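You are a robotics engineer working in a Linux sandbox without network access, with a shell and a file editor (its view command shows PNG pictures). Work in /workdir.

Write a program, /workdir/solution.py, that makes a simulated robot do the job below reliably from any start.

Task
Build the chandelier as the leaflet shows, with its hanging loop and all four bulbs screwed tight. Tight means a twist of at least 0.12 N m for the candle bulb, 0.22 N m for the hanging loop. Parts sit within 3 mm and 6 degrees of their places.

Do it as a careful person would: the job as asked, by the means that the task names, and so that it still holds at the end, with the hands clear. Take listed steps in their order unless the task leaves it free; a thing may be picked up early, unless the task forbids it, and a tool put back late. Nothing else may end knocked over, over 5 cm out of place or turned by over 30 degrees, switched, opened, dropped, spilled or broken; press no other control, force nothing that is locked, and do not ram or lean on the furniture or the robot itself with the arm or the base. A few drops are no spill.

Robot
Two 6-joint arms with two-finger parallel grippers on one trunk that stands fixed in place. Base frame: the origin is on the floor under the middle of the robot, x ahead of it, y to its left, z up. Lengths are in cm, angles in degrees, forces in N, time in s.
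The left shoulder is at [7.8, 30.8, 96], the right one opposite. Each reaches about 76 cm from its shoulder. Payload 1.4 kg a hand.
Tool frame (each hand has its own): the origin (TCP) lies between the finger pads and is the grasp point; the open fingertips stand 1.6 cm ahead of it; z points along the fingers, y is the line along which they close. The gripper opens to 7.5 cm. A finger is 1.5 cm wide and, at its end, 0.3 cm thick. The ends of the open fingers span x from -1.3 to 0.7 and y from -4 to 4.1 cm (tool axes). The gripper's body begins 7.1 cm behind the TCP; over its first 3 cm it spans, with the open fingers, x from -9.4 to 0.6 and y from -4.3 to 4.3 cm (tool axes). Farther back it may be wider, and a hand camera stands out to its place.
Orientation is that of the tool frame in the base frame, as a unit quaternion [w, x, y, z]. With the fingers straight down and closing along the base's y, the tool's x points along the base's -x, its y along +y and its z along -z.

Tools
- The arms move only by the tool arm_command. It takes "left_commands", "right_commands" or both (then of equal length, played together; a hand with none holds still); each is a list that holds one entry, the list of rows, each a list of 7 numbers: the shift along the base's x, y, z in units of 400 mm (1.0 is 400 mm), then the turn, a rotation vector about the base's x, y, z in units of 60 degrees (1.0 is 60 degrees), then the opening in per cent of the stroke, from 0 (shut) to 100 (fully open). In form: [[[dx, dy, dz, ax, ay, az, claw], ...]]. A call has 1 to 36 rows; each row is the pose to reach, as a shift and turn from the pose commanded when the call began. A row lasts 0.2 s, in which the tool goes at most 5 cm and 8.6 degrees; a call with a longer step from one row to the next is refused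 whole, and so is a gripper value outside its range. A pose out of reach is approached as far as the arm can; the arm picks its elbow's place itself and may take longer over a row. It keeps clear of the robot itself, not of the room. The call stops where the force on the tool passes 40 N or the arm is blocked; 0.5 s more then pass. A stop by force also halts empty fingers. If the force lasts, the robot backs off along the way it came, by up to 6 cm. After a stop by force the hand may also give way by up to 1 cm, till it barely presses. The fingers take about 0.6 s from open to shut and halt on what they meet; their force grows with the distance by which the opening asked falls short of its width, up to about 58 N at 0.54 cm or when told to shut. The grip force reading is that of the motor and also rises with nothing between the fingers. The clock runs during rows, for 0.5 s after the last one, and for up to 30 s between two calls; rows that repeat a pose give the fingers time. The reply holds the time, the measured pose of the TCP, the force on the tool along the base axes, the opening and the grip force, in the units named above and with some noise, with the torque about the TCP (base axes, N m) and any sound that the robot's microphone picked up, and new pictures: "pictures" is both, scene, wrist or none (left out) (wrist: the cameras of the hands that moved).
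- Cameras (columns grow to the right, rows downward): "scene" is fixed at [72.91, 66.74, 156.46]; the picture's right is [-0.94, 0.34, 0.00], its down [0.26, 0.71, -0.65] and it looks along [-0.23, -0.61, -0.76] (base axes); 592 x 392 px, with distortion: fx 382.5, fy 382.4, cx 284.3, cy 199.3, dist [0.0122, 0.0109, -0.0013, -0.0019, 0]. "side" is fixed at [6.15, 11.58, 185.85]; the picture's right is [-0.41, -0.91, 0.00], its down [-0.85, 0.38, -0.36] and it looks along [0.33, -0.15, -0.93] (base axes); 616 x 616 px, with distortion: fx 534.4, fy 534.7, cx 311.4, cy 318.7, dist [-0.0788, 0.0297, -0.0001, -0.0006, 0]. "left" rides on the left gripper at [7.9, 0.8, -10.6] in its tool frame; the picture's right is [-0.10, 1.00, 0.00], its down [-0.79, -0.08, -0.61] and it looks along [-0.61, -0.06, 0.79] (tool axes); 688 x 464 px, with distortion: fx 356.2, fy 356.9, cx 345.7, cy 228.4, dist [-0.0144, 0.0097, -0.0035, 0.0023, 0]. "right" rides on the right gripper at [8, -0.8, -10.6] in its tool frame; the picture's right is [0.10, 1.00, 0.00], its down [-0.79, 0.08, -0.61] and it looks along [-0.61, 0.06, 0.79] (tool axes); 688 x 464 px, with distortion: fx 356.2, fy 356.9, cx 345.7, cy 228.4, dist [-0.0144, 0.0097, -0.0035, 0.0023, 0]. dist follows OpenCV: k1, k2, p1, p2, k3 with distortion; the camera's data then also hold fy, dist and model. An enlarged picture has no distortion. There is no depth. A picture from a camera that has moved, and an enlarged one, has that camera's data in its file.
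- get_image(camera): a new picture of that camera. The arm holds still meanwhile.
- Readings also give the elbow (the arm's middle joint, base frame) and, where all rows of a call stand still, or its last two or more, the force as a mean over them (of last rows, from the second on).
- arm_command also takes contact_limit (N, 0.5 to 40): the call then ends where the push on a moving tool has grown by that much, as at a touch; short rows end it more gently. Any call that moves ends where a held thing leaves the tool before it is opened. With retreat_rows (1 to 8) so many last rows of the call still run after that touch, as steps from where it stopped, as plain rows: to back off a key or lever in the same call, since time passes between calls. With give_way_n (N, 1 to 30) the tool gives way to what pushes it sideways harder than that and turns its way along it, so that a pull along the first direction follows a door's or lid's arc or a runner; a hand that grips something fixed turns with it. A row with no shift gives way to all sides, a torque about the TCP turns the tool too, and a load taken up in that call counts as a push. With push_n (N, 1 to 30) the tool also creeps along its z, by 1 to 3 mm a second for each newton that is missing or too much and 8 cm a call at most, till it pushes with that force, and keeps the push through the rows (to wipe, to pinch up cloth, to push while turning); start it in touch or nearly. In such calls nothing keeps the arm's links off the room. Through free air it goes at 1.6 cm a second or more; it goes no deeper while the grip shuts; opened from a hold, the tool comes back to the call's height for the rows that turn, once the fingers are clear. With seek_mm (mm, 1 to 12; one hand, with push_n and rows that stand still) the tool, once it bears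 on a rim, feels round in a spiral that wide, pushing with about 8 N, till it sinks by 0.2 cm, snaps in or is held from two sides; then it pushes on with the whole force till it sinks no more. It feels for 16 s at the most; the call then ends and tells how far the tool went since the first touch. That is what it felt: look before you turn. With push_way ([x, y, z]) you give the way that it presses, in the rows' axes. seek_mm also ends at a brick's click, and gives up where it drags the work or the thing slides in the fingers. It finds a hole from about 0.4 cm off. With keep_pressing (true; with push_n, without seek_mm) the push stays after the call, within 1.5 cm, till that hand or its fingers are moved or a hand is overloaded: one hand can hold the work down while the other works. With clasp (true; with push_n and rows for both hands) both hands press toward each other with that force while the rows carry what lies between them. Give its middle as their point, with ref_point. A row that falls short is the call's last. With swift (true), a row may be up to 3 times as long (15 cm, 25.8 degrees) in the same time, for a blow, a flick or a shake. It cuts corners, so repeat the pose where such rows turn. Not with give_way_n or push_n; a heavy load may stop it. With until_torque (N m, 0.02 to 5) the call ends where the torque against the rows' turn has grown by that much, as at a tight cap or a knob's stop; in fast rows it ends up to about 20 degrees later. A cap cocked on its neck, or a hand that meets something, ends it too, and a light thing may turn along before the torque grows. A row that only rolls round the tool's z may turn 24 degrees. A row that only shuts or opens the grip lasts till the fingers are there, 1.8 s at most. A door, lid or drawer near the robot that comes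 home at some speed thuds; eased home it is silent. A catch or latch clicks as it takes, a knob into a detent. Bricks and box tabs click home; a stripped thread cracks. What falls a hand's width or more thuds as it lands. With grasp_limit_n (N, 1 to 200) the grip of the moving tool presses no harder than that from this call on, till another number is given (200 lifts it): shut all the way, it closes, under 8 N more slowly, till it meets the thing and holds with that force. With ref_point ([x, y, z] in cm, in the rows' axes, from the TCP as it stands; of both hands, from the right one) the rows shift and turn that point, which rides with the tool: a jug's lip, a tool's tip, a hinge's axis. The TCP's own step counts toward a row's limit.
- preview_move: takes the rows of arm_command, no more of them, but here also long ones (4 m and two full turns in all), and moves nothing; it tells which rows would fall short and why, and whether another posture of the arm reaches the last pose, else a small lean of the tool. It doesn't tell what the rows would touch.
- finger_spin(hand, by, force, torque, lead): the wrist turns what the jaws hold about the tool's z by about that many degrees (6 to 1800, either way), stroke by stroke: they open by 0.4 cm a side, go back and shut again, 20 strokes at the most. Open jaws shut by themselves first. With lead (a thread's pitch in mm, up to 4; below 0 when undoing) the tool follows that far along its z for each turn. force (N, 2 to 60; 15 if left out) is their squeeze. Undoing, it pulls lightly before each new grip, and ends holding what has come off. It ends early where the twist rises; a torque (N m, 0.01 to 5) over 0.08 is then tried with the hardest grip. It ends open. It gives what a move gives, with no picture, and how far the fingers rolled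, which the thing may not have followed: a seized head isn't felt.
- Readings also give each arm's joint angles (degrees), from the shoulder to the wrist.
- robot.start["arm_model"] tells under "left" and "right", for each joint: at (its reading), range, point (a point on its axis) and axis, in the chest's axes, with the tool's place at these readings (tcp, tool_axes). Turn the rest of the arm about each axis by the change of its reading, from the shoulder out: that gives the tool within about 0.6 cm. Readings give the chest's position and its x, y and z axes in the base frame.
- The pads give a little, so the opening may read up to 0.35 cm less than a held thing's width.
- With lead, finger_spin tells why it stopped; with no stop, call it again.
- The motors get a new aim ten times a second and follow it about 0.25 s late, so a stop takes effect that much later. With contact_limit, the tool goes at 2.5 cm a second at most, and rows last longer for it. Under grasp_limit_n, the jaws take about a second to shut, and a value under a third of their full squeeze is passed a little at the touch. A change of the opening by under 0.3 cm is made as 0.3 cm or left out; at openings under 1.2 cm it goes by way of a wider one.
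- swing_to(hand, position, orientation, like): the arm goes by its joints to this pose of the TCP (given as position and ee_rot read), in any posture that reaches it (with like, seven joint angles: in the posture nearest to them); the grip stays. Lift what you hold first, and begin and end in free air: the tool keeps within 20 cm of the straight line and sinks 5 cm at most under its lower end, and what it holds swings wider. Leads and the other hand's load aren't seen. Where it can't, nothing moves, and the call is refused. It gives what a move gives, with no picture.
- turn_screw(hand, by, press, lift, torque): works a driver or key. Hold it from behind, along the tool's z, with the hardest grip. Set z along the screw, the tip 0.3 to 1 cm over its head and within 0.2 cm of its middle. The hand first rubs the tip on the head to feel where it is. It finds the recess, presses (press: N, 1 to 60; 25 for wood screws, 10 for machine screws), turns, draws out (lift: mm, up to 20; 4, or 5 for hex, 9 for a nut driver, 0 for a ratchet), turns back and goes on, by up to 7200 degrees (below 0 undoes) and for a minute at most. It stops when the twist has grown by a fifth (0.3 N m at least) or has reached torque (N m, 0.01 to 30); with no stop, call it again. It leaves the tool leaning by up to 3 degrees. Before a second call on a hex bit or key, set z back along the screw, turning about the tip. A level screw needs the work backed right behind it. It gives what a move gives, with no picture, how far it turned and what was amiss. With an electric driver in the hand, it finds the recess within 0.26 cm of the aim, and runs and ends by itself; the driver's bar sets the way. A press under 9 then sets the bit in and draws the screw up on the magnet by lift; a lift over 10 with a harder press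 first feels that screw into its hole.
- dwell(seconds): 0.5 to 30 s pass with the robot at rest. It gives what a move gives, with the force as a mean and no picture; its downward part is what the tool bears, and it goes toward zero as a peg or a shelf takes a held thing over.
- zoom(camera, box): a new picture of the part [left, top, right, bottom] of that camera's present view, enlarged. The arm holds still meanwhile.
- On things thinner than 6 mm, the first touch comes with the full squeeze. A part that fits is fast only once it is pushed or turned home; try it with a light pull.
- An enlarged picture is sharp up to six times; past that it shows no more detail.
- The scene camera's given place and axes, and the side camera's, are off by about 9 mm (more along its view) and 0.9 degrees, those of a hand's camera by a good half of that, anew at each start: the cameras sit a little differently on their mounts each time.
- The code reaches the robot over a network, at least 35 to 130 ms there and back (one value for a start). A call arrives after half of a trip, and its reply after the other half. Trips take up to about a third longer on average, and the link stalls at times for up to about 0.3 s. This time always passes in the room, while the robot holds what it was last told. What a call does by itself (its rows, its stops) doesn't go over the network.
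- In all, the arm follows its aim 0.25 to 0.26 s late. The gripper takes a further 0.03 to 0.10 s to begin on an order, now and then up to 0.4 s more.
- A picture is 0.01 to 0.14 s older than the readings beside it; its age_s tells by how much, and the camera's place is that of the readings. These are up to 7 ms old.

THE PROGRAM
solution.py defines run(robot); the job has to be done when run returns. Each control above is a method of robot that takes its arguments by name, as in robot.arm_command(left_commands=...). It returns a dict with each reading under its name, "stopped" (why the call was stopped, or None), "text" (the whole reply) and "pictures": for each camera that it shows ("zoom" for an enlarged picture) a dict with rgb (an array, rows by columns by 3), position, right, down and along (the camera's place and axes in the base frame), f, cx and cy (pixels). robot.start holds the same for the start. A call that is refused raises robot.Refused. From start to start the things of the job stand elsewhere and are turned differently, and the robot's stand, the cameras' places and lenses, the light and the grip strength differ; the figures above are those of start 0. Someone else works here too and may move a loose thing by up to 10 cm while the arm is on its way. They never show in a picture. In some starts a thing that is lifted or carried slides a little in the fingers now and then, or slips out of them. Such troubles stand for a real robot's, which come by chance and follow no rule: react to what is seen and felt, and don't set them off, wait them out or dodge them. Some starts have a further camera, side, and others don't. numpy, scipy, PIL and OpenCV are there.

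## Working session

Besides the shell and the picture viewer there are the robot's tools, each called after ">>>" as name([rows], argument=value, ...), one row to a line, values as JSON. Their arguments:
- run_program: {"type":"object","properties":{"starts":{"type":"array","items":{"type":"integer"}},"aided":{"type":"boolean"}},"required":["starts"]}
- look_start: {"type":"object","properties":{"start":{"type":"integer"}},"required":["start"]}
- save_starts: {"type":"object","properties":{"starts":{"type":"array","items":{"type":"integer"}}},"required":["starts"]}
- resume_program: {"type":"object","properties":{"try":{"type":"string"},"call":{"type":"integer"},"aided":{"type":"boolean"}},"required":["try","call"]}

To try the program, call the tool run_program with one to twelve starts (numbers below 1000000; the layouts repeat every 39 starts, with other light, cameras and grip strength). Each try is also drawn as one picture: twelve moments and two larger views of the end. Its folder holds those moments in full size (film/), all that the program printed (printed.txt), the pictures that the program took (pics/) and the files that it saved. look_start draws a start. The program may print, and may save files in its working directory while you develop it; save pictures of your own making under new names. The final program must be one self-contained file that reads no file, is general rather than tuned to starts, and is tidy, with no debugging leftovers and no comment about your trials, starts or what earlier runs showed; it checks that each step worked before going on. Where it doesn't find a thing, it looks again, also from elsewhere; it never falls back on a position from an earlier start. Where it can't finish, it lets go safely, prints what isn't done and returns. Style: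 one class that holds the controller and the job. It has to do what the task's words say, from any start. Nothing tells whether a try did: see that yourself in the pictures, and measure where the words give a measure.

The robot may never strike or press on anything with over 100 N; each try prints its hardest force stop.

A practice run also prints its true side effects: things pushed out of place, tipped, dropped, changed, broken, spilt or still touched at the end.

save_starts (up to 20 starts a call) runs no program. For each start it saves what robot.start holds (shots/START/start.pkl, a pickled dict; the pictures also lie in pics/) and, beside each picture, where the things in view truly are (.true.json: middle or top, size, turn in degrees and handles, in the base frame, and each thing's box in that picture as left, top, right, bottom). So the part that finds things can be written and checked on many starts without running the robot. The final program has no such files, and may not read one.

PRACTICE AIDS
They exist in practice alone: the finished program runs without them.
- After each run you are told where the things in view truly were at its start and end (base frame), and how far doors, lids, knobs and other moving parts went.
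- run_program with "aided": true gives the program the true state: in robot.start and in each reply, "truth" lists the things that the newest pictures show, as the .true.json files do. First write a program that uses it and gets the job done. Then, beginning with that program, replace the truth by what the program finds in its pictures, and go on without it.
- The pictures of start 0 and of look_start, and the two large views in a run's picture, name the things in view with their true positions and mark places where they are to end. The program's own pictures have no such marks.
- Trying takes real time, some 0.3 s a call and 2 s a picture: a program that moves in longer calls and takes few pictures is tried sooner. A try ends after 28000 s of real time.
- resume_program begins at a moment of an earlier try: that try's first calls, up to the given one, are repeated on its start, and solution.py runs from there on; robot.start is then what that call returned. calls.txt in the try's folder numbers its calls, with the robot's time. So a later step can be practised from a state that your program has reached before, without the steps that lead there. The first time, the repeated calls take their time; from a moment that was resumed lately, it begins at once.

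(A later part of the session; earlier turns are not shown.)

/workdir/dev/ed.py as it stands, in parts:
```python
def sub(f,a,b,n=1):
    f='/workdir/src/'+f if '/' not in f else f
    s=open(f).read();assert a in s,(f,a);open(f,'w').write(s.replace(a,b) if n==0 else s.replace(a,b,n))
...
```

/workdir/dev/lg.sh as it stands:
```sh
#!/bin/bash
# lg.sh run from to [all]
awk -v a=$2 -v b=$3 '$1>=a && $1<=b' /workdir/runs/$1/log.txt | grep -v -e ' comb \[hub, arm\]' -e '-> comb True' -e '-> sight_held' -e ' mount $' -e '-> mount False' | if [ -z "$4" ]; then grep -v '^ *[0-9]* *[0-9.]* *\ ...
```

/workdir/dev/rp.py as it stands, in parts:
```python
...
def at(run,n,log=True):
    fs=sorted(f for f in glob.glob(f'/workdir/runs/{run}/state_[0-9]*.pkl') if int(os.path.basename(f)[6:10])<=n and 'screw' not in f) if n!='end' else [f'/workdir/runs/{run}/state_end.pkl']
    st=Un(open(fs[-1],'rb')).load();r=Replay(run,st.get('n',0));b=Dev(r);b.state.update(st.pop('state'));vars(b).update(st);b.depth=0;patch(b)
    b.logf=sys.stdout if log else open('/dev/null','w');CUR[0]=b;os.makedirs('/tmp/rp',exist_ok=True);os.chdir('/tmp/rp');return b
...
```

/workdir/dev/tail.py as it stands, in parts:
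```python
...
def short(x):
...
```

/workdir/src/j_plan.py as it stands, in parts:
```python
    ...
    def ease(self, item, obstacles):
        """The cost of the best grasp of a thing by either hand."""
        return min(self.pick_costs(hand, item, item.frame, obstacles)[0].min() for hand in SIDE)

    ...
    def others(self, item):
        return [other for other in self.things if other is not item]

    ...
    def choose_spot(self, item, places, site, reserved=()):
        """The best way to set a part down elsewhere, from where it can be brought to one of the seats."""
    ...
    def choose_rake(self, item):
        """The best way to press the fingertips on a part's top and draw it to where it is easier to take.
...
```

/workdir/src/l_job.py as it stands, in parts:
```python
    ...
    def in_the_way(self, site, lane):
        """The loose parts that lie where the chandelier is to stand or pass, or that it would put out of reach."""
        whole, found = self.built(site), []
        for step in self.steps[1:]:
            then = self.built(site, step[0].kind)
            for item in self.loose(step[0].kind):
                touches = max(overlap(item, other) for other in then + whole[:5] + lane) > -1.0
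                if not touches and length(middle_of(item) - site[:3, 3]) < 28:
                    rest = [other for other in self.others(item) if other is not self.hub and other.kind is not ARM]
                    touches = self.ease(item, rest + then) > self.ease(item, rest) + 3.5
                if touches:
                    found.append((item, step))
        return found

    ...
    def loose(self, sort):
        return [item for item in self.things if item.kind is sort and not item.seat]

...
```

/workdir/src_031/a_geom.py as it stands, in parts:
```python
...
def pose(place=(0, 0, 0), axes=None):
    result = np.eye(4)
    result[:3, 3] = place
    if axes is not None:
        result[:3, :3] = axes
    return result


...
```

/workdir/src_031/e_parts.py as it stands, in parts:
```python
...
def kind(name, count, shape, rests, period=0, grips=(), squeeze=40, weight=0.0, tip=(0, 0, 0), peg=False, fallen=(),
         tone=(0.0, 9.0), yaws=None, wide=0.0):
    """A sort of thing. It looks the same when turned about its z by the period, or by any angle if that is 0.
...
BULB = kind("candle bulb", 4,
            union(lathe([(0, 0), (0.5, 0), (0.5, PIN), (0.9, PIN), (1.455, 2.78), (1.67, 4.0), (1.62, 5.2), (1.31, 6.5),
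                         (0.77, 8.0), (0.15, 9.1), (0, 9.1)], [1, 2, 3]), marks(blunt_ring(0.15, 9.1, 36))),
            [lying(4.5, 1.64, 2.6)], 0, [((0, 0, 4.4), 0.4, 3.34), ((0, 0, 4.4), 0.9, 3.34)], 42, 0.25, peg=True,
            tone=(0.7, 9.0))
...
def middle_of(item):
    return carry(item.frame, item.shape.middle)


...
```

```bash
cd /workdir; cat > /tmp/e.py <<'E'
from ed import *
sub('l_job.py','''                    touches = self.ease(item, rest + then) > self.ease(item, rest) + 3.5
''','''                    ease, fixed = self.ease(item, rest), [other for other in rest if not other.kind.grips]
                    touches = self.ease(item, rest + then) > ease + 3.5 or np.isinf(ease) and np.isinf(self.ease(item, fixed))
''')
sub('l_job.py','''or that it would put out of reach."""''','''or that would be out of reach beside it."""''')
E
PYTHONPATH=/workdir/dev python /tmp/e.py; cd dev; ls ../runs/032_start61/state*make_room* ../runs/030_start22/state*make_room*; cat > t16.py <<'E'
from rp import *
for run in('032_start61','030_start22'):
    f=sorted(glob.glob(f'/workdir/runs/{run}/state*make_room*'))[-1];b=at(run,int(os.path.basename(f)[6:10]),False)
    item=min(b.loose(BULB),key=lambda t:middle_of(t)[0]);site=b.site.frame;print(short(site),[short(x[0]) for x in b.in_the_way(site,[])])
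    p=b.choose_rake(item);f0=item.frame;print(short(p))
    for s in (0.6,0.8,1):
        item.frame=pose(s*p.pull)@f0;print(s,b.ease(item,b.others(item)),[short(x[0]) for x in b.in_the_way(site,[])],short(b.choose_spot(item,b.steps[7],site)))
E
PYTHONPATH=$PYTHONPATH:. python t16.py
```

```text
../runs/030_start22/state_0042_make_room.pkl
../runs/030_start22/state_0056_make_room.pkl
../runs/030_start22/state_0069_make_room.pkl
../runs/030_start22/state_0083_make_room.pkl
../runs/030_start22/state_0096_make_room.pkl
../runs/032_start61/state_0042_make_room.pkl
../runs/032_start61/state_0056_make_room.pkl
../runs/032_start61/state_0069_make_room.pkl
../runs/032_start61/state_0083_make_room.pkl
../runs/032_start61/state_0096_make_room.pkl
<[32.28 -1.56 74.  ] tilt 0 yaw 48> []
{cost=10.97 hand=right tool=<[ 18.75 -26.01  78.72] tilt 30 yaw -90> pull=[2.86 6.39 0.  ]}
0.6 inf ['bulb@[ 19.66 -22.18  75.64]'] {cost=inf}
0.8 12.799065517047188 ['bulb@[ 20.23 -20.9   75.64]'] {cost=18.91 item=bulb@[ 20.23 -20.9   75.64] hand=right grasp=<[-0.8  -0.22  4.74] tilt 68 yaw -165> opening=3.94 holder=None goal=<[ 19.32 -63.68  75.84] tilt 87 yaw -55>}
1 5.129226867699133 ['bulb@[ 20.8  -19.62  75.64]'] {cost=11.80 item=bulb@[ 20.8  -19.62  75.64] hand=right grasp=<[-0.84 -0.22  4.63] tilt 75 yaw -165> opening=5.74 holder=None goal=<[ 19.32 -63.68  75.84] tilt 87 yaw -55>}
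<[32.42 -1.76 74.  ] tilt 0 yaw 47> []
{cost=10.89 hand=right tool=<[ 18.82 -26.15  78.71] tilt 30 yaw -90> pull=[2.88 6.38 0.  ]}
0.6 inf ['bulb@[ 19.75 -22.33  75.63]'] {cost=inf}
0.8 12.851054095345527 ['bulb@[ 20.33 -21.05  75.63]'] {cost=18.97 item=bulb@[ 20.33 -21.05  75.63] hand=right grasp=<[-0.8  -0.22  4.74] tilt 68 yaw -165> opening=3.94 holder=None goal=<[ 19.32 -63.68  75.84] tilt 87 yaw -55>}
1 5.127180678678633 ['bulb@[ 20.9  -19.77  75.63]'] {cost=11.81 item=bulb@[ 20.9  -19.77  75.63] hand=right grasp=<[-0.84 -0.22  4.63] tilt 75 yaw -165> opening=5.74 holder=None goal=<[ 19.32 -63.68  75.84] tilt 87 yaw -55>}
```

```bash
cd /workdir; sed -i 's/site\[:3, 3\]) < 28:/site[:3, 3]) < 31:/' src/l_job.py; cd dev; cat mock.py | head -80; (for m in 1 2 3 8; do PYTHONPATH=$PYTHONPATH:. python mock.py $m 2>&1 | tail -3; done > /tmp/mk1.txt &  for m in 9 13 17; do PYTHONPATH=$PYTHONPATH:. python mock.py $m 2>&1 | tail -3; done > /tmp/mk2.txt; wait); cat /tmp/mk1.txt /tmp/mk2.txt
```

```text
"kinematic dry run of the plan: python mock.py map..."
import sys,pickle,time,os
from build import devsource
exec(devsource())
ALL={q.name:q for q in AT_START+(LEAFLET,RACK,ARM)}
class Rob:
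    Refused=KeyError
    def __init__(s):
        s.start=pickle.load(open('/workdir/shots/0/start.pkl','rb'));s.st={k:v for k,v in s.start.items() if k!='pictures'};s.b=None
        s.cmd={h:pose(s.st[h+'_position'],Rotation.from_quat(np.roll(s.st[h+'_ee_rot'],-1)).as_matrix()) for h in SIDE}
    def arm_command(s,**k):
        for h in SIDE:
            if h+'_commands' in k:
                rows=np.array(k[h+'_commands'][0]);assert len(rows)<=36
                T=[s.cmd[h]]+[nudge(s.cmd[h],r[:6]*([40]*3+[60]*3)) for r in rows]
                for a,b in zip(T,T[1:]):
                    g=gap(b,a);assert length(g[:3])<=5 and length(g[3:])<=8.6,g
                s.cmd[h]=T[-1];s.st['t']+=0.2*len(rows)+0.6
                p=s.b.wish if s.b.wish is not None else T[-1]
                s.st[h+'_position']=list(p[:3,3]);s.st[h+'_ee_rot']=list(np.roll(Rotation.from_matrix(p[:3,:3]).as_quat(),1))
                s.st[h+'_opening']=max(rows[-1,6]*.075,s.b.width)
        return dict(s.st,stopped=None,text='')
    def get_image(s,camera,box=None):
        b=s.b;arm=b.arms[camera];L=arm.lens;size=np.array([688,464]);f,c=356.,np.array([345.,228.])
        if box is not None:
            k=688/(box[2]-box[0]);f*=k;c=(c-box[:2])*k
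        cam=b.read(camera)@MOUNT[camera];im=np.full((464,688,3),(200,160,110),np.uint8)
        v=Record(f=f,centre=c,size=size,frame=camera_pose(camera,b.joints(camera),arm.errors,arm.play),opening=s.st[camera+'_opening'],mount=nudge(MOUNT[camera],arm.errors[15:]));block_view(v,b.things)
        for t in b.things:
            d=outline(v,t.shape,t.frame,t)
            for p,a in zip(d.pixels,d.across):
                p=p-a*0.9;e=np.array([-a[1],a[0]])*d.scale*0.17
                cv2.line(im,tuple(np.round((p-e)*16).astype(int)),tuple(np.round((p+e)*16).astype(int)),(60,50,40),1,cv2.LINE_AA,4)
        pic=dict(rgb=im,f=f,cx=c[0],cy=c[1],position=cam[:3,3],right=cam[:3,0],down=cam[:3,1],along=cam[:3,2])
        return dict(s.st,stopped=None,text='',pictures={camera if box is None else 'zoom':pic})
    def zoom(s,camera,box): return s.get_image(camera,box)
VISION=bool(os.environ.get('V'))
class Mock(Dev):
    wish=None;width=0;strokes=0
    def follow(s,hand,path,*a,**k):
        s.wish=links(hand,np.array(path)[-1])[3];return super().follow(hand,path,*a,**k)
    def close_on(s,plan):
        s.width=grasps_of(plan.item.kind).width-.1;super().close_on(plan)
    def grip(s,hand,*a):
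        s.wish=s.read(hand);return super().grip(hand,*a)
    def look(s,*a,**k):
        s.pics+=1
        return super().look(*a,**k) if VISION else 1
    if not VISION:
        def sight_loose(s,h,i): s.pics+=1;return True
        def sight_held(s,*a): return True
        def sight_base(s,v,base,*a): return base.frame
        def height_of(s,v,item): return item.frame[2,3]-s.seat_pose(item.seat)[2,3]
        def search(s,*a,**k): pass
    def twist(s,h):
        p=[p for st in s.steps for p in st if p.part and not p.done][0]
        return 0.45 if p.turned>(1460 if p.kind is LOOP else 1090) else 0.0
def mock(n):
    V,T,err=pickle.load(open(f'/tmp/map{n}.pkl','rb'));del V
    r=Rob();b=r.b=Mock(r);b.pics=0;b.logf=open(f'/tmp/mock{n}.txt','w');CUR[0]=b
    b.things=[thing(ALL[q],f) for q,f in T]
    full=[t for t in b.things if t.kind is FULL_RACK][0];b.forget(full);rack=thing(RACK,full.frame);b.things+=[rack]+[thing(ARM,rack.frame@p,rack) for p in RACK_PLACES]
    for t in b.things:
        if t.kind is BULB and is_upright(t.frame): t.holder=[u for u in b.things if u.kind is BLOCK][0]
    b.hub=[t for t in b.things if t.kind is HUB][0]
    x0,y0=full.frame[0,3]-7.8,full.frame[1,3]+4.95;b.table=Record(near=x0-7.5,left=y0+39,right=y0-90.5,top=TABLE)
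    for h in SIDE: b.arms[h].errors=err[h]
    return b
if __name__=='__main__':
  os.chdir('/tmp')
  for n in sys.argv[1:]:
    b=mock(n);t0=time.process_time()
    try: b.build()
    except BaseException: traceback.print_exc(limit=-3)
    print(n,'calls',b.n,'t',round(b.state['t']),'pics',b.pics,'cpu',round(time.process_time()-t0),'seated',sum(bool(p.part) for st in b.steps for p in st))
The chandelier is built.
1 calls 644 t 1391 pics 172 cpu 54 seated 20
The chandelier is built.
2 calls 671 t 1460 pics 187 cpu 179 seated 20
The chandelier is built.
3 calls 630 t 1378 pics 167 cpu 59 seated 20
The chandelier is built.
8 calls 651 t 1379 pics 167 cpu 59 seated 20
The chandelier is built.
9 calls 647 t 1409 pics 177 cpu 73 seated 20
The chandelier is built.
13 calls 650 t 1421 pics 177 cpu 125 seated 20
The chandelier is built.
17 calls 644 t 1362 pics 172 cpu 42 seated 20
```

```bash
cd /workdir; for s in 32 33 34 35 36 37 38 62 67 70; do echo "== $s $(tail -2 runs/032_start$s/printed.txt | head -1)"; grep -e "-> twist" -e "-> screw" -e "-> inspect" runs/032_start$s/log.txt | awk '/twist/{a=b;b=c;c=$NF} /screw/{s=1;t=a" "b" "c; r=$5} /inspect/{if(s){printf "  [%s | %s h %s]", t, r, $5;s=0}} END{print ""}'; done; python - <<'E'
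import cv2,numpy as np
ims=[cv2.imread(f'/workdir/runs/032_start{s}/film.png')[600:,:640] for s in (33,34,36,37,38,62,67,70)]
cv2.imwrite('/tmp/m.png',cv2.resize(np.vstack([np.hstack(ims[:4]),np.hstack(ims[4:])]),None,fx=0.7,fy=0.7,interpolation=cv2.INTER_AREA))
E
ls runs/032_start33/film
```

```text
== 32 The chandelier is built.
  [0.24 0.23 0.41 | True h 0.06]  [0.15 0.28 0.45 | True h 0.13]  [0.10 0.40 0.55 | True h 0.11]  [0.12 0.20 0.41 | True h -0.16]  [0.14 0.14 0.36 | True h 0.08]
== 33 The chandelier is built.
  [0.22 0.29 0.30 | True h 0.00]  [0.11 0.27 0.45 | True h -0.10]  [0.15 0.17 0.31 | True h 0.10]  [0.09 0.41 0.49 | True h 0.08]  [0.17 0.19 0.40 | True h 0.07]
== 34 The chandelier is built.
  [0.23 0.31 0.35 | True h 0.02]  [0.14 0.32 0.50 | True h 0.08]  [0.13 0.13 0.40 | True h 0.19]  [0.11 0.16 0.34 | True h 0.04]  [0.14 0.15 0.41 | True h 0.10]
== 35 The chandelier is built.
  [0.23 0.30 0.37 | True h -0.01]  [0.20 0.13 0.51 | True h 0.09]  [0.11 0.49 0.39 | True h 0.13]  [0.13 0.19 0.50 | True h -0.11]  [0.16 0.13 0.39 | True h -0.02]
== 36 The chandelier is built.
  [0.29 0.31 0.35 | True h 0.09]  [0.14 0.21 0.40 | True h 0.06]  [0.11 0.38 0.39 | True h 0.08]  [0.05 0.14 0.38 | True h -0.14]  [0.35 0.32 0.42 | True h -0.02]
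== 37 The chandelier is built.
  [0.22 0.32 0.48 | True h 0.06]  [0.13 0.16 0.29 | True h -0.01]  [0.33 0.29 0.34 | True h 0.05]  [0.14 0.15 0.47 | True h 0.15]  [0.18 0.16 0.35 | True h 0.13]
== 38 The chandelier is built.
  [0.29 0.32 0.42 | True h 0.04]  [0.12 0.15 0.42 | True h -0.05]  [0.10 0.37 0.55 | True h 0.09]  [0.11 0.27 0.56 | True h 0.06]  [0.19 0.22 0.52 | True h 0.03]
== 62 The chandelier is built.
  [0.25 0.34 0.40 | True h 0.03]  [0.16 0.14 0.31 | True h 0.13]  [0.11 0.14 0.39 | True h -0.04]  [0.11 0.16 0.48 | True h -0.07]  [0.10 0.46 0.50 | True h 0.10]
== 67 The chandelier is built.
  [0.32 0.30 0.43 | True h 0.01]  [0.12 0.19 0.43 | True h -0.18]  [0.16 0.13 0.35 | True h 0.05]  [0.10 0.26 0.43 | True h 0.12]  [0.26 0.23 0.28 | True h -0.11]
== 70 The chandelier is built.
  [0.28 0.29 0.36 | True h 0.00]  [0.16 0.15 0.31 | True h 0.07]  [0.14 0.16 0.30 | True h 0.16]  [0.10 0.69 0.65 | True h 0.08]  [0.16 0.31 0.47 | True h -0.02]
00_0s.png
01_49s.png
02_128s.png
03_192s.png
04_302s.png
05_421s.png
06_652s.png
07_891s.png
08_1097s.png
09_1284s.png
10_1587s.png
11_1767s.png
```

```bash
cd /workdir/dev; grep -c "left the tool" ../runs/0[23]*/printed.txt | grep -v ":0"; for f in $(grep -l "left the tool" ../runs/0{27,28,29,30,32,33}*/log.txt); do grep -e "-> choose {" -e "-> choose_spot {" -e "! stopped.*left the tool" $f | grep -B1 "left the tool" | cut -c1-110 | sed "s#^#$(echo $f | cut -d/ -f3) #" | grep choose; done; W=220 ./lg.sh 033_start187 0 190 all | grep -A45 -m1 "left the tool" | grep -v "fit "
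```

```text
../runs/025_start1/printed.txt:1
../runs/025_start5/printed.txt:1
../runs/026_start13/printed.txt:1
../runs/027_start15/printed.txt:2
../runs/027_start18/printed.txt:2
../runs/027_start40/printed.txt:1
../runs/027_start44/printed.txt:2
../runs/032_start33/printed.txt:1
../runs/032_start70/printed.txt:1
../runs/033_start187/printed.txt:1
027_start15  756 1430.8  -> choose {cost=9.15 item=bulb@[ 47.9  -40.19  75.64] seat=seat:bulb90 hand=right grasp=<[-0.39  
027_start18  772 1466.9  -> choose {cost=3.89 item=bulb@[ 42.37 -36.65  75.73] seat=seat:bulb-90 hand=right grasp=<[-0.87 
027_start40  121  286.9  -> choose {cost=0.56 item=arm@[27.55 16.04 80.7 ] seat=seat:arm90 hand=left grasp=<[ 9.6  0.  11.
027_start44  172  388.1  -> choose {cost=2.58 item=cover@[ 35.13 -50.86  75.5 ] seat=seat:cover0 hand=right grasp=<[-0.41 
027_start44  679 1269.2  -> choose {cost=4.08 item=bulb@[ 48.85 -33.44  75.76] seat=seat:bulb-90 hand=right grasp=<[-0.71 
032_start33  134  289.7  -> choose {cost=3.82 item=arm@[37.93 15.96 80.7 ] seat=seat:arm-90 hand=left grasp=<[ 9.49  0.18 
032_start62  279  551.5  -> choose {cost=5.51 item=loop@[ 31.77 -30.35  75.03] seat=seat:loop0 hand=right grasp=<[-0.    0
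032_start70  166  352.8  -> choose {cost=2.60 item=cover@[ 51.32 -17.53  75.5 ] seat=seat:cover0 hand=right grasp=<[-0.11 
033_start187   99  225.6  -> choose {cost=1.63 item=arm@[44.33 25.88 80.7 ] seat=seat:arm-90 hand=left grasp=<[ 9.6  0.  10
 105 236.3 ! stopped in row 5 (left hand): the held thing left the tool; the commanded pose is now the measured one stopped in row 5 (left hand): the held thing left the tool; the commanded pose is now the measured one
 105 236.3 . l 8 [44.84 30.56 91.05] miss [.57 -.03 -1.49 .1 -1.28 .05] [. 1. -.] op .0 tip [12.95 17.5 6.6]
 105 236.3 -> take SETBACK the left arm was stopped: stopped in row 5 (left hand): the held thing l 
 105 236.3 -> mount SETBACK the left arm was stopped: stopped in row 5 (left hand): the held thing l cpu .6
 105 236.3 PRINT Setback: the left arm was stopped: stopped in row 5 (left hand): the held thing left the tool; the commanded pose is now the measured one.
 106 237.2 -> grip .00 
 106 237.2 comb [arm] [45. 25.99 86.92] True
 107 239.8 . l 10 [39.65 25.2 92.62] miss [-.01 -.09 -.03 -.39 -.09 .32] [-1. . -1.] op .0
 109 245.0 . l 10 [41.86 27.58 87.8] miss [-.1 -.04 -.1 .11 .12 -.06] [1. -1. 2.] op .0
 111 249.5 . l 8 [46.92 34.97 85.99] miss [.03 .01 -.02 .38 .18 -.01] [-8. -2. -1.] op .0
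 113 253.6 . l 10 [44.75 17.47 95.84] miss [.09 .06 -.12 -.1 .04 -.22] [-. 1. -2.] op .0
 115 258.4 . l 12 [26.74 34.82 90.44] miss [-.05 .05 .06 .23 .35 .11] [5. -. 2.] op .0
 117 263.2 . l 12 [29.19 14.69 89.25] miss [-.08 .01 .13 -.16 -.09 .03] [-5. 4. -1.] op .0
 119 268.6 . l 17 [53.05 29.56 96.35] miss [-.06 -.05 -.06 .22 .02 -.25] [-. 1. -.] op .0
 121 272.9 . l 11 [59.29 15.76 88.87] miss [-.02 .06 . -.04 -.05 .2] [-8. 2. -.] op .0
 123 278.5 . l 17 [47.84 52.72 86.67] miss [.03 -.1 -.12 .08 .23 -.23] [. -. -2.] op .0
 125 282.6 . l 9 [30.83 52.09 89.05] miss [.1 .04 .11 .25 .19 .15] [3. 4. .] op .0
 127 287.1 . l 12 [58.38 45.56 91.28] miss [-. .04 -.08 -.08 .12 .02] [-12. -3. -3.] op .0
 129 293.4 . l 19 [42.14 -3.76 90.77] miss [-.06 .15 -.04 -.38 .37 .22] [7. -5. 1.] op .0
 131 300.6 . l 26 [17.48 41.5 104.01] miss [-.03 .02 .05 .31 .1 .26] [2. -2. 1.] op .0
 132 304.6 . r 17 [27.2 -9.23 88.35] miss [.07 -.21 -.07 -.42 .21 -.08] [. -1. 2.] op 3.96
 134 309.2 . r 12 [55.51 -11.18 90.99] miss [-.04 -.18 -.02 -.11 .32 .17] [-3. -1. .] op 3.96
 136 313.3 . r 12 [45.2 -35.34 88.4] miss [.2 .04 .06 .29 -.29 -.23] [5. -1. -1.] op 3.96
 138 319.3 . r 18 [28.68 -28.21 90.53] miss [.03 .16 .01 -.27 .08 .14] [3. -. .] op 3.96
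 140 324.5 . r 12 [52.62 -31.2 94.23] miss [-.13 -.04 -.08 -.05 .15 -.1] [-7. 1. -2.] op 3.96
 142 329.2 . r 11 [42.85 -51.97 91.28] miss [.24 .1 -. .05 -.29 .25] [-1. 1. 1.] op 3.96
 144 336.0 . r 18 [32.99 -53.06 89.14] miss [-.1 -.07 .1 .21 .08 .] [5. -6. -.] op 3.96
 146 342.0 . r 19 [56.83 -51.47 87.37] miss [.13 .04 -.06 .14 -.33 -.07] [-. . .] op 3.96
 147 342.0 -> comb False cpu 32.5
 147 342.0 mount
 147 342.0 -> choose {cost=3.86 item=arm@[28.73 25.92 80.7] seat=seat:arm-90 hand=left grasp=<[9.6 . 10.2] tilt 23 yaw 75> opening=4.16 drop=0.00 yaw=0.00} 
 147 342.0 take
 148 347.5 . r 18 [17.27 -41.96 104.19] miss [-. -.32 .23 -.25 .05 -.61] [2. -. 3.] op 3.96
 149 350.9 . l 14 [28.81 30.35 89.63] miss [.07 -.19 .03 -.24 .36 -.04] [1. 1. 1.] op 4.15
 150 350.9 -> sight_loose True arm@[28.74 25.91 80.69] .8 
 151 352.8 . l 5 [28.69 30.47 86.36] miss [-.07 -.09 .07 -.19 .19 -.07] [-. -. 1.] op 4.15
 152 354.6 . l 6 [28.64 30.54 84.77] miss [-.11 .03 -.02 .03 .15 -.04] [. -. 1.] op 4.15
 153 355.7 -> grip 1.68 
 154 357.9 . l 8 [28.82 30.49 92.49] miss [.2 -.04 -.05 -.02 -.31 .12] [2. -. -4.] op 1.68 tip [-3.23 17.38 8.11]
 154 357.9 insert
 155 364.0 . l 25 [42.76 -7.51 88.06] miss [-.07 .17 -.2 .5 .77 .22] [-3. 6. -1.] op 1.68 tip [3.49 -4.32 3.84]
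 155 364.0 feel_in
 157 364.0 -> aim_at <[36.14 -.88 74.15] tilt 0 yaw -46> cpu .6
 158 366.4 . l 4 [42.96 -6.55 88.06] miss [-.08 .17 -.08 .28 .46 -.14] [1. -2. -3.] op 1.68 tip [.01 .13 1.]
```

```bash
cd /workdir; ls runs/033_start187/pics | sed -n 1,200p | tr '\n' ' ' | cut -c1-1500; echo; W=200 dev/lg.sh 032_start33 134 175 | grep -v "fit " | head -30;  W=200 dev/lg.sh 027_start40 121 190 | grep -v "fit " | head -30
```

```text
000_left.json 000_left.png 000_right.json 000_right.png 000_scene.json 000_scene.png 000_side.json 000_side.png 004_left.json 004_left.png 007_left.json 007_left.png 010_left.json 010_left.png 013_left.json 013_left.png 015_left.json 015_left.png 018_left.json 018_left.png 020_left.json 020_left.png 023_left.json 023_left.png 025_left.json 025_left.png 028_left.json 028_left.png 032_right.json 032_right.png 034_right.json 034_right.png 037_right.json 037_right.png 039_right.json 039_right.png 042_right.json 042_right.png 045_right.json 045_right.png 047_right.json 047_right.png 050_right.json 050_right.png 052_right.json 052_right.png 055_right.json 055_right.png 058_right.json 058_right.png 069_right.json 069_right.png 073_left.json 073_left.png 080_left.json 080_left.png 081_zoom.json 081_zoom.png 083_left.json 083_left.png 084_zoom.json 084_zoom.png 098_left.json 098_left.png 101_left.json 101_left.png 107_left.json 107_left.png 109_zoom.json 109_zoom.png 111_left.json 111_left.png 112_zoom.json 112_zoom.png 121_left.json 121_left.png 123_left.json 123_left.png 131_left.json 131_left.png 133_left.json 133_left.png 136_left.json 136_left.png 138_left.json 138_left.png 140_left.json 140_left.png 143_left.json 143_left.png 145_left.json 145_left.png 147_left.json 147_left.png 150_left.json 150_left.png 152_left.json 152_left.png 154_left.json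 154_left.png 157_left.json 157_left.png 160_right.json 160_right.png 163_right.json 163_right.png 165_right.json 165_right.png 167_righ

 134 289.7 -> height_of -.08 
 134 289.7 -> inspect -.08 
 134 289.7 mount
 134 289.7 -> choose {cost=3.82 item=arm@[37.93 15.96 80.7] seat=seat:arm-90 hand=left grasp=<[9.49 .18 11.21] tilt 45 yaw 120> opening=4.16 drop=0.00 yaw=0.00} 
 134 289.7 take
 136 294.4 -> sight_loose True arm@[37.97 15.93 80.73] .8 
 139 298.9 -> grip 1.73 
 140 300.7 ! stopped in row 5 (left hand): the held thing left the tool; the commanded pose is now the measured one stopped in row 5 (left hand): the held thing left the tool; the commanded pose is no
 140 300.7 -> take SETBACK the left arm was stopped: stopped in row 5 (left hand): the held thing l 
 140 300.7 -> mount SETBACK the left arm was stopped: stopped in row 5 (left hand): the held thing l cpu .7
 140 300.7 PRINT Setback: the left arm was stopped: stopped in row 5 (left hand): the held thing left the tool; the commanded pose is now the measured one.
 141 301.5 -> grip .00 
 141 301.5 comb [arm] [38.55 15.68 86.68] True
 143 304.1 mount
 143 304.1 -> choose {cost=4.94 item=arm@[37.89 15.76 80.7] seat=seat:arm-90 hand=left grasp=<[9.49 .18 11.21] tilt 45 yaw 120> opening=4.16 drop=0.00 yaw=0.00} cpu .5
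 143 304.1 take
 145 309.6 -> sight_loose True arm@[37.9 15.84 80.74] .81 
 148 314.1 -> grip 1.73 
 149 316.3 insert
 150 322.3 feel_in
 152 322.3 -> aim_at <[34.73 -8.17 74.] tilt 0 yaw -45> 
 155 324.2 -> aim_at <[34.73 -8.17 74.] tilt 0 yaw -45> 
 157 327.8 tip [-.18 .08 -.72]
 158 331.5 tip [-.06 .2 -1.14]
 158 331.5 -> feel_in <[34.67 -7.98 74.] tilt 0 yaw -45> cpu 1.0
 158 331.5 lower
 158 331.5 tip [. . .92]
 158 331.5 rock
 158 331.5 tip [. . .92]
 159 336.1 tip [-.1 -.16 .01]
 121 286.9 -> height_of -.07 
 121 286.9 -> inspect -.07 
 121 286.9 mount
 121 286.9 -> choose {cost=0.56 item=arm@[27.55 16.04 80.7] seat=seat:arm90 hand=left grasp=<[9.6 . 11.3] tilt 0 yaw 90> opening=4.16 drop=0.00 yaw=0.00} cpu .5
 121 286.9 take
 123 290.7 -> sight_loose True arm@[27.64 16.09 80.66] .69 
 126 295.7 -> grip 1.73 
 127 297.1 ! stopped in row 5 (left hand): the held thing left the tool; the commanded pose is now the measured one stopped in row 5 (left hand): the held thing left the tool; the commanded pose is no
 127 297.1 -> take SETBACK the left arm was stopped: stopped in row 5 (left hand): the held thing l 
 127 297.1 -> mount SETBACK the left arm was stopped: stopped in row 5 (left hand): the held thing l cpu .7
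 127 297.1 PRINT Setback: the left arm was stopped: stopped in row 5 (left hand): the held thing left the tool; the commanded pose is now the measured one.
 128 298.0 -> grip .00 
 128 298.0 comb [arm] [27.92 15.9 86.3] True
 130 299.8 mount
 130 299.8 -> choose {cost=1.84 item=arm@[27.68 16.09 80.7] seat=seat:arm90 hand=left grasp=<[9.6 . 11.3] tilt 0 yaw 90> opening=4.16 drop=0.00 yaw=0.00} cpu .6
 130 299.8 take
 132 304.2 -> sight_loose True arm@[27.62 16.03 80.67] .69 
 135 308.9 -> grip 1.74 
 136 311.1 insert
 137 314.5 feel_in
 139 314.5 -> aim_at <[30.62 -3.91 74.16] tilt 0 yaw 136> 
 142 316.6 -> aim_at <[30.54 -3.82 74.15] tilt 0 yaw 136> 
 144 320.7 tip [-.18 -.14 .45]
 145 324.5 tip [.48 -.74 .43]
 146 326.0 feel_in
 148 326.0 -> aim_at <[30.67 -3.9 74.19] tilt 0 yaw 136> 
 151 328.5 -> aim_at <[30.67 -3.88 74.25] tilt 0 yaw 136> 
 153 332.6 tip [.01 .05 -.38]
 155 336.2 tip [.09 .11 -.3]
 156 340.0 tip [.04 .19 -.96]
```

```bash
cd /workdir; cat src/f_map.py
```

```text
# ---------------------------------------------------------------- finding things

SLACK = np.array([0.05, 0.05, 0.05, 0.08, 0.08, 0.08])
TILE = 16.0


def camera_pose(hand, joints, errors, play):
    return true_tool(hand, joints, errors, play) @ nudge(MOUNT[hand], errors[15:])


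def camera_slopes(view, errors):
    """The camera's pose for a view by the arm's errors, and how it changes with each of them."""
    frame = camera_pose(view.hand, view.joints, errors, view.play)
    changed = [camera_pose(view.hand, view.joints, errors + 1e-3 * step, view.play) for step in np.eye(len(errors))]
    turns = np.array(changed)[:, :3, :3] @ frame[:3, :3].T
    shifts = np.array(changed)[:, :3, 3] - frame[:3, 3]
    return frame, np.c_[shifts, np.degrees(turns[:, (2, 0, 1), (1, 2, 0)])].T / 1e-3


def block_view(view, things):
    """Tell a view what may hide things from it."""
    view.blockers = [Record(shape=hand_shape(view.opening), frame=view.frame @ inverse(view.mount))] + list(things)


def register(view, things, covariance):
    """Move a view's camera, as far as its covariance allows, till the known things lie on their edges."""
    block_view(view, things)
    drawings = [(item, outline(view, item.shape, item.frame, item)) for item in things]
    if sum(len(drawn.pixels) for _, drawn in drawings) < 30:
        return
    points = np.vstack([carry(item.frame, drawn.points) for item, drawn in drawings])
    drawn = Record(pixels=project(view, points)[0], across=np.vstack([drawn.across for _, drawn in drawings]))
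    start, prior = view.frame, np.linalg.inv(covariance)

    def pull_toward(offset, weight):
        lever = -leverage(view, points, drawn.across, view.frame[:3, 3])
        weighted = lever.T * weight
        step = np.linalg.solve(prior + weighted @ lever, weighted @ offset - prior @ gap(view.frame, start))
        view.frame = nudge(view.frame, step)
        drawn.pixels = project(view, points)[0]

    lever = leverage(view, points, drawn.across, start[:3, 3])
    reach = np.clip(4 * np.sqrt(((lever @ covariance) * lever).sum(1).mean()), 14, 90)
    shrink, centre, choices = 3 if reach > 30 else 2, drawn.pixels.mean(0), []
    for angle in np.arange(-int(reach / 18), int(reach / 18) + 1) * 1.6:
        spin = turn(Z * angle)[:2, :2]
        turned = Record(pixels=(drawn.pixels - centre) @ spin.T + centre, across=drawn.across @ spin.T)
        shift, score = slide(view, turned, reach, shrink)
        choices.append((score, turned.pixels + shift))
    target = max(choices, key=lambda choice: choice[0])[1]
    for _ in range(2):
        pull_toward(((target - drawn.pixels) * drawn.across).sum(1), 5 / len(points))
    for pixels in (9, 7, 6, 5, 4, 4, 3, 3, 2, 2):
        offset, weight = snap(view, drawn, pixels)
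        pull_toward(offset, weight / pixels ** 2)


def trace(view, things, play=0):
    """Note in a view where it shows the edges of the things, and how well; each may be off by play pixels."""
    block_view(view, things)
    view.traces = []
    for item in things:
        drawn = outline(view, item.shape, item.frame, item)
        if drawn.share > 0.15 and len(drawn.pixels) >= 12 and drawn.scale > 4.5:
            if play:
                drawn.pixels += slide(view, drawn, play, 1)[0]
            offset, weight = snap(view, drawn, 2.5)
            view.traces.append(Record(item=item, points=drawn.points, across=drawn.across, weight=weight,
                                      lines=(drawn.pixels * drawn.across).sum(1) + offset,
                                      support=support(view, drawn), share=drawn.share * min(1, drawn.scale / 9)))


def rate(views, things):
    """Rate each thing by the support that it has over the views."""
    for item in things:
        traces = [(t.support, t.share) for view in views for t in view.traces if t.item is item]
        supports, shares = np.reshape(traces, (-1, 2)).T
        item.sightings = shares.sum()
        item.rating = supports @ shares / (shares.sum() + 0.05)


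def adjust(views, things, errors, rounds=3):
    """Bring the arms' errors, the views' cameras and the things' places into agreement with the traced edges.

    Returns the covariance of each arm's errors."""
    count = len(ERROR_MEAN)
    arms = {hand: np.arange(count) + count * k for k, hand in enumerate(SIDE)}
    places = {id(item): 2 * count + 6 * len(views) + 3 * k + np.arange(3) for k, item in enumerate(things)}
    size = 2 * count + 6 * len(views) + 3 * len(things)
    for later in range(rounds):
        stiffness, pull = np.eye(size) * 1e-2, np.zeros(size)

        def add(index, lever, weight, miss):
            stiffness[np.ix_(index, index)] += (lever.T * weight) @ lever
            pull[index] += (lever.T * weight) @ miss

        for hand, index in arms.items():
            add(index, np.eye(count), ERROR_SPREAD ** -2, ERROR_MEAN - errors[hand])
        for k, view in enumerate(views):
            camera = 2 * count + 6 * k + np.arange(6)
            expected, slopes = camera_slopes(view, errors[view.hand])
            miss = gap(view.frame, expected)
            doubt = 1 + np.mean((miss / SLACK) ** 2) / 4 * (later > 0)
            add(np.r_[arms[view.hand], camera], np.c_[slopes, -np.eye(6)], SLACK ** -2 / doubt, miss)
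            for t in view.traces:
                if id(t.item) in places and t.support > 0.15:
                    points = carry(t.item.frame, t.points)
                    miss = t.lines - (project(view, points)[0] * t.across).sum(1)
                    own = leverage(view, points, t.across, t.item.frame[:3, 3])[:, (0, 1, 5)]
                    own[:, 2] *= not is_round(t.item.kind, t.item.frame)
                    weight = t.weight * min(1, 40 / len(points)) / (1 + (miss / 1.5) ** 2)
                    lever = np.c_[-leverage(view, points, t.across, view.frame[:3, 3]), own]
                    add(np.r_[camera, places[id(t.item)]], lever, weight, miss)
        step = np.linalg.solve(stiffness, pull)
        for hand, index in arms.items():
            errors[hand] = errors[hand] + step[index]
        for k, view in enumerate(views):
            view.frame = nudge(view.frame, step[2 * count + 6 * k:][:6])
        for item in things:
            x, y, yaw = step[places[id(item)]]
            item.frame = nudge(item.frame, np.array([x, y, 0, 0, 0, yaw]))
    held = np.linalg.inv(stiffness[:size - 3 * len(things), :size - 3 * len(things)])
    return {hand: held[np.ix_(index, index)] for hand, index in arms.items()}


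def open_field(view):
    """A view's edges at about five pixels a cm, without those on or next to its blockers."""
    shrink = 2 if view.frame[2, 3] > TABLE + 26 else 3
    field = edge_field(view, shrink)
    v, u = np.mgrid[0:view.size[1]:6, 0:view.size[0]:6] + 2.5
    rays = np.c_[(np.c_[u.ravel(), v.ravel()] - view.centre) / view.f, np.ones(u.size)]
    free = in_sight(view, carry(view.frame, rays * 150), border=-6).reshape(u.shape).astype(np.float32)
    free = cv2.resize(cv2.erode(free, np.ones((3, 3))), None, fx=6 / shrink, fy=6 / shrink)
    return field * free[:field.shape[0], :field.shape[1], None], shrink


def wood_share(view, points):
    """The share of the points in a view's picture that lie on the table's colour."""
    pixels = project(view, points[in_sight(view, points)])[0]
    return sample(wood(view), pixels[None] / 4).mean() if len(pixels) > 3 else 0.0


def looks_right(view, item):
    """Whether a thing has the table around it and the lightness of its kind, or is too hidden to tell."""
    drawn = outline(view, item.shape, item.frame, item)
    if drawn.share < 0.4:
        return True
    around = ring(item.shape.radius + 2, 0, 24)[:, :3] + np.r_[middle_of(item)[:2], TABLE]
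    light = tones(view)[..., 0]
    table = np.median(light[2::4, 2::4][wood(view)[:light.shape[0] // 4, :light.shape[1] // 4] > 0.5])
    inside = np.median(sample(light, (drawn.pixels - 0.3 * drawn.scale * drawn.across)[None]))
    return wood_share(view, around) > 0.25 and item.kind.tone[0] < inside / table < item.kind.tone[1]


def floor_grid(reach):
    return np.mgrid[-reach:reach:0.5, -reach:reach:0.5, 0:1].reshape(3, -1).T


def likeliest(fields, shape, frames, shifts):
    """The three best places among the shifts of a shape's poses, and their support in some (view, field, shrink)."""
    sums = np.array([sum(np.array(evidence(*field, shape, frame, shifts)) for field in fields) for frame in frames])
    scores = sums[:, 0] / (sums[:, 1] + 0.3) * (sums[:, 1] > 0.45)
    for _ in range(3):
        turned, shifted = np.unravel_index(scores.argmax(), scores.shape)
        yield pose(shifts[shifted]) @ frames[turned], scores[turned, shifted]
        scores[:, np.linalg.norm(shifts - shifts[shifted], axis=1) < 2.5] = 0


def guesses(views, things, wanted, centres, least):
    """Likely poses for the wanted (kind, rest) pairs in the tiles around the centres, where no known thing is."""
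    fields = [open_field(view) for view in views]
    busy = [cv2.GaussianBlur(field[..., 0], (0, 0), 6) for field, _ in fields]
    grid, found = floor_grid(TILE / 2), []
    for centre in centres:
        centre = np.r_[centre[:2], TABLE]
        useful, worth = [], np.zeros(len(grid), bool)
        for view, (field, shrink), edges in zip(views, fields, busy):
            ray = centre - view.frame[:3, 3]
            pixels = project(view, centre + grid + 1.5 * Z)[0][None]
            lively = sample(edges, pixels / shrink, cv2.BORDER_CONSTANT)[0] > 0.06
            on_wood = sample(wood(view), pixels / 4, cv2.BORDER_CONSTANT).mean()
            if length(ray) < 66 and -ray[2] > 0.5 * length(ray) and lively.any() and on_wood > 0.1:
                useful.append((on_wood / length(ray), view, field, shrink))
                worth |= lively
        useful = [entry[1:] for entry in sorted(useful, key=lambda entry: -entry[0])[:4]]
        worth &= (clearances((centre + grid + Z)[:, None], np.zeros(1), things) > 0.9).all(1)
        for sort, rest in wanted if worth.any() else ():
            span = sort.yaws or (0, sort.period if is_upright(rest) else 360)
            yaws = [0] if is_round(sort, rest) else np.arange(*span, min(15, 45 / sort.shape.radius))
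            frames = [pose(centre, turn(Z * yaw)) @ rest for yaw in yaws]
            for frame, score in likeliest(useful, sort.shape, frames, grid[worth]):
                if score > least:
                    found.append(thing(sort, frame))
                    found[-1].rating = score
    return found


def views_of(views, item, count=4):
    """The nearest views that show a thing."""
    good = [view for view in views if in_sight(view, carry(item.frame, item.shape.skin[::3]), item).mean() > 0.3]
    return sorted(good, key=lambda view: length(view.frame[:3, 3] - middle_of(item)))[:count]


def polish(views, item, spread=ON_TABLE, play=0.0):
    """Fit a thing closely. It is also tried turned and, if it lies on its side, shifted and end for end."""
    frames = [item.frame]
    if item.kind is HUB and rating_of(views, item.shape, item.frame, item)[1] > 0.5:
        frames += [spun(item.frame, middle_of(item), angle) for angle in (-36, -24, -12, 12, 24, 36)]
    if item.kind is FULL_RACK:
        frames += [item.frame @ pose(Y * shift) for shift in (-RACK_PITCH, RACK_PITCH)]
    if not is_upright(item.frame) and item.kind.yaws is None:
        along = unit(item.frame[:3, 2] * (1, 1, 0))
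        frames += [pose(along * shift) @ spun(item.frame, middle_of(item), angle)
                   for angle, shift in ((-12, 0), (12, 0), (0, -0.8), (0, 0.8), (180, -0.4), (180, 0.4))]
    item.frame, item.rating, item.sightings = best_fit(views, item.shape, frames, spread, COARSE + FINE[3:6], item, play=play)


def discover(views, things, wanted, centres, least):
    """Things of the wanted (kind, rest) pairs that the views show besides the known ones, the best first."""
    for view in views:
        block_view(view, things)
    rough = sorted(guesses(views, things, wanted, centres, 0.45 * least), key=lambda item: -item.rating)
    if any(sort is BULB for sort, _ in wanted):
        rough += [thing(BULB, raised(block.frame @ hole, BLOCK_TOP - PIN), block)
                  for block in things if block.kind is BLOCK for hole in BLOCK_HOLES]
    if any(sort is ARM for sort, _ in wanted):
        rough += [thing(ARM, rack.frame @ place, rack) for rack in things if rack.kind is RACK for place in RACK_PLACES]
    found = []
    for item in rough:
        good = views_of(views, item)
        if good and (item.holder or sum(other.kind is item.kind for other, _ in found) < item.kind.count + 2):
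            item.frame, item.rating, item.sightings = best_fit(good, item.shape, [item.frame], ON_TABLE, COARSE)
            if item.rating * min(1, item.sightings / 0.8) > 0.75 * least:
                polish(good, item)
            if item.rating * min(1, item.sightings / 0.8) > least and looks_right(good[0], item):
                found.append((item, good))
    kept = []
    for item, good in sorted(found, key=lambda entry: -entry[0].rating * entry[0].shape.radius ** 0.2):
        for view in good:
            block_view(view, list(things) + kept)
        apart = all(overlap(item, other) < 0.35 for other in list(things) + kept)
        if apart and rating_of(good, item.shape, item.frame)[1] > 0.65 * item.sightings:
            kept.append(item)
    return kept


def wood_votes(views, points):
    """For a grid of points: 1 where the views show wood, -1 where they show something else, 0 where unseen."""
    votes = np.zeros(points.shape[:2])
    for view in views:
        seen = in_sight(view, points.reshape(-1, 3)).reshape(votes.shape)
        votes += seen * (2 * sample(wood(view), project(view, points)[0] / 4 - 0.375) - 1)
    return np.clip(votes, -1, 1)


def table_bounds(views):
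    """The near edge and the two ends of the table."""
    xs, ys = np.arange(8.0, 56.0), np.arange(-90.0, 90.0)
    votes = wood_votes(views, np.dstack([*np.meshgrid(xs, ys, indexing="ij"), np.full((len(xs), len(ys)), TABLE)])) - 0.05
    along = np.cumsum(votes[xs > 30].sum(0))
    right, left = along[ys < 0].argmin(), (ys < 0).sum() + along[ys >= 0].argmax()
    near = np.cumsum(votes[:, right:left].sum(1)).argmin()
    return Record(near=xs[near] + 0.5, right=ys[right] + 0.5, left=ys[left] + 0.5, top=TABLE)


def find_leaflet(views, things):
    """The leaflet, if it shows. Its edges give its plane, and the wood beside it gives its two ends."""
    centres = [(x, y) for x in (58, 58 + TILE) for y in np.arange(-1.5, 2) * TILE]
    found = discover(views, things, [(LEAFLET, LEAFLET.rests[0])], centres, 0.2)[:1]
    for leaflet in found:
        for view in views:
            block_view(view, things)
        shifts = np.arange(-45, 45.1, 0.5)
        votes = wood_votes(views, carry(leaflet.frame, [[(0, y, z) for y in shifts] for z in (1, 2, 3)])).sum(0)
        leaflet.frame = leaflet.frame @ pose(Y * shifts[np.convolve(votes, np.ones(4 * 21 + 1), "same").argmin()])
        polish(views_of(views, leaflet), leaflet, play=0.8)
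    return found
```

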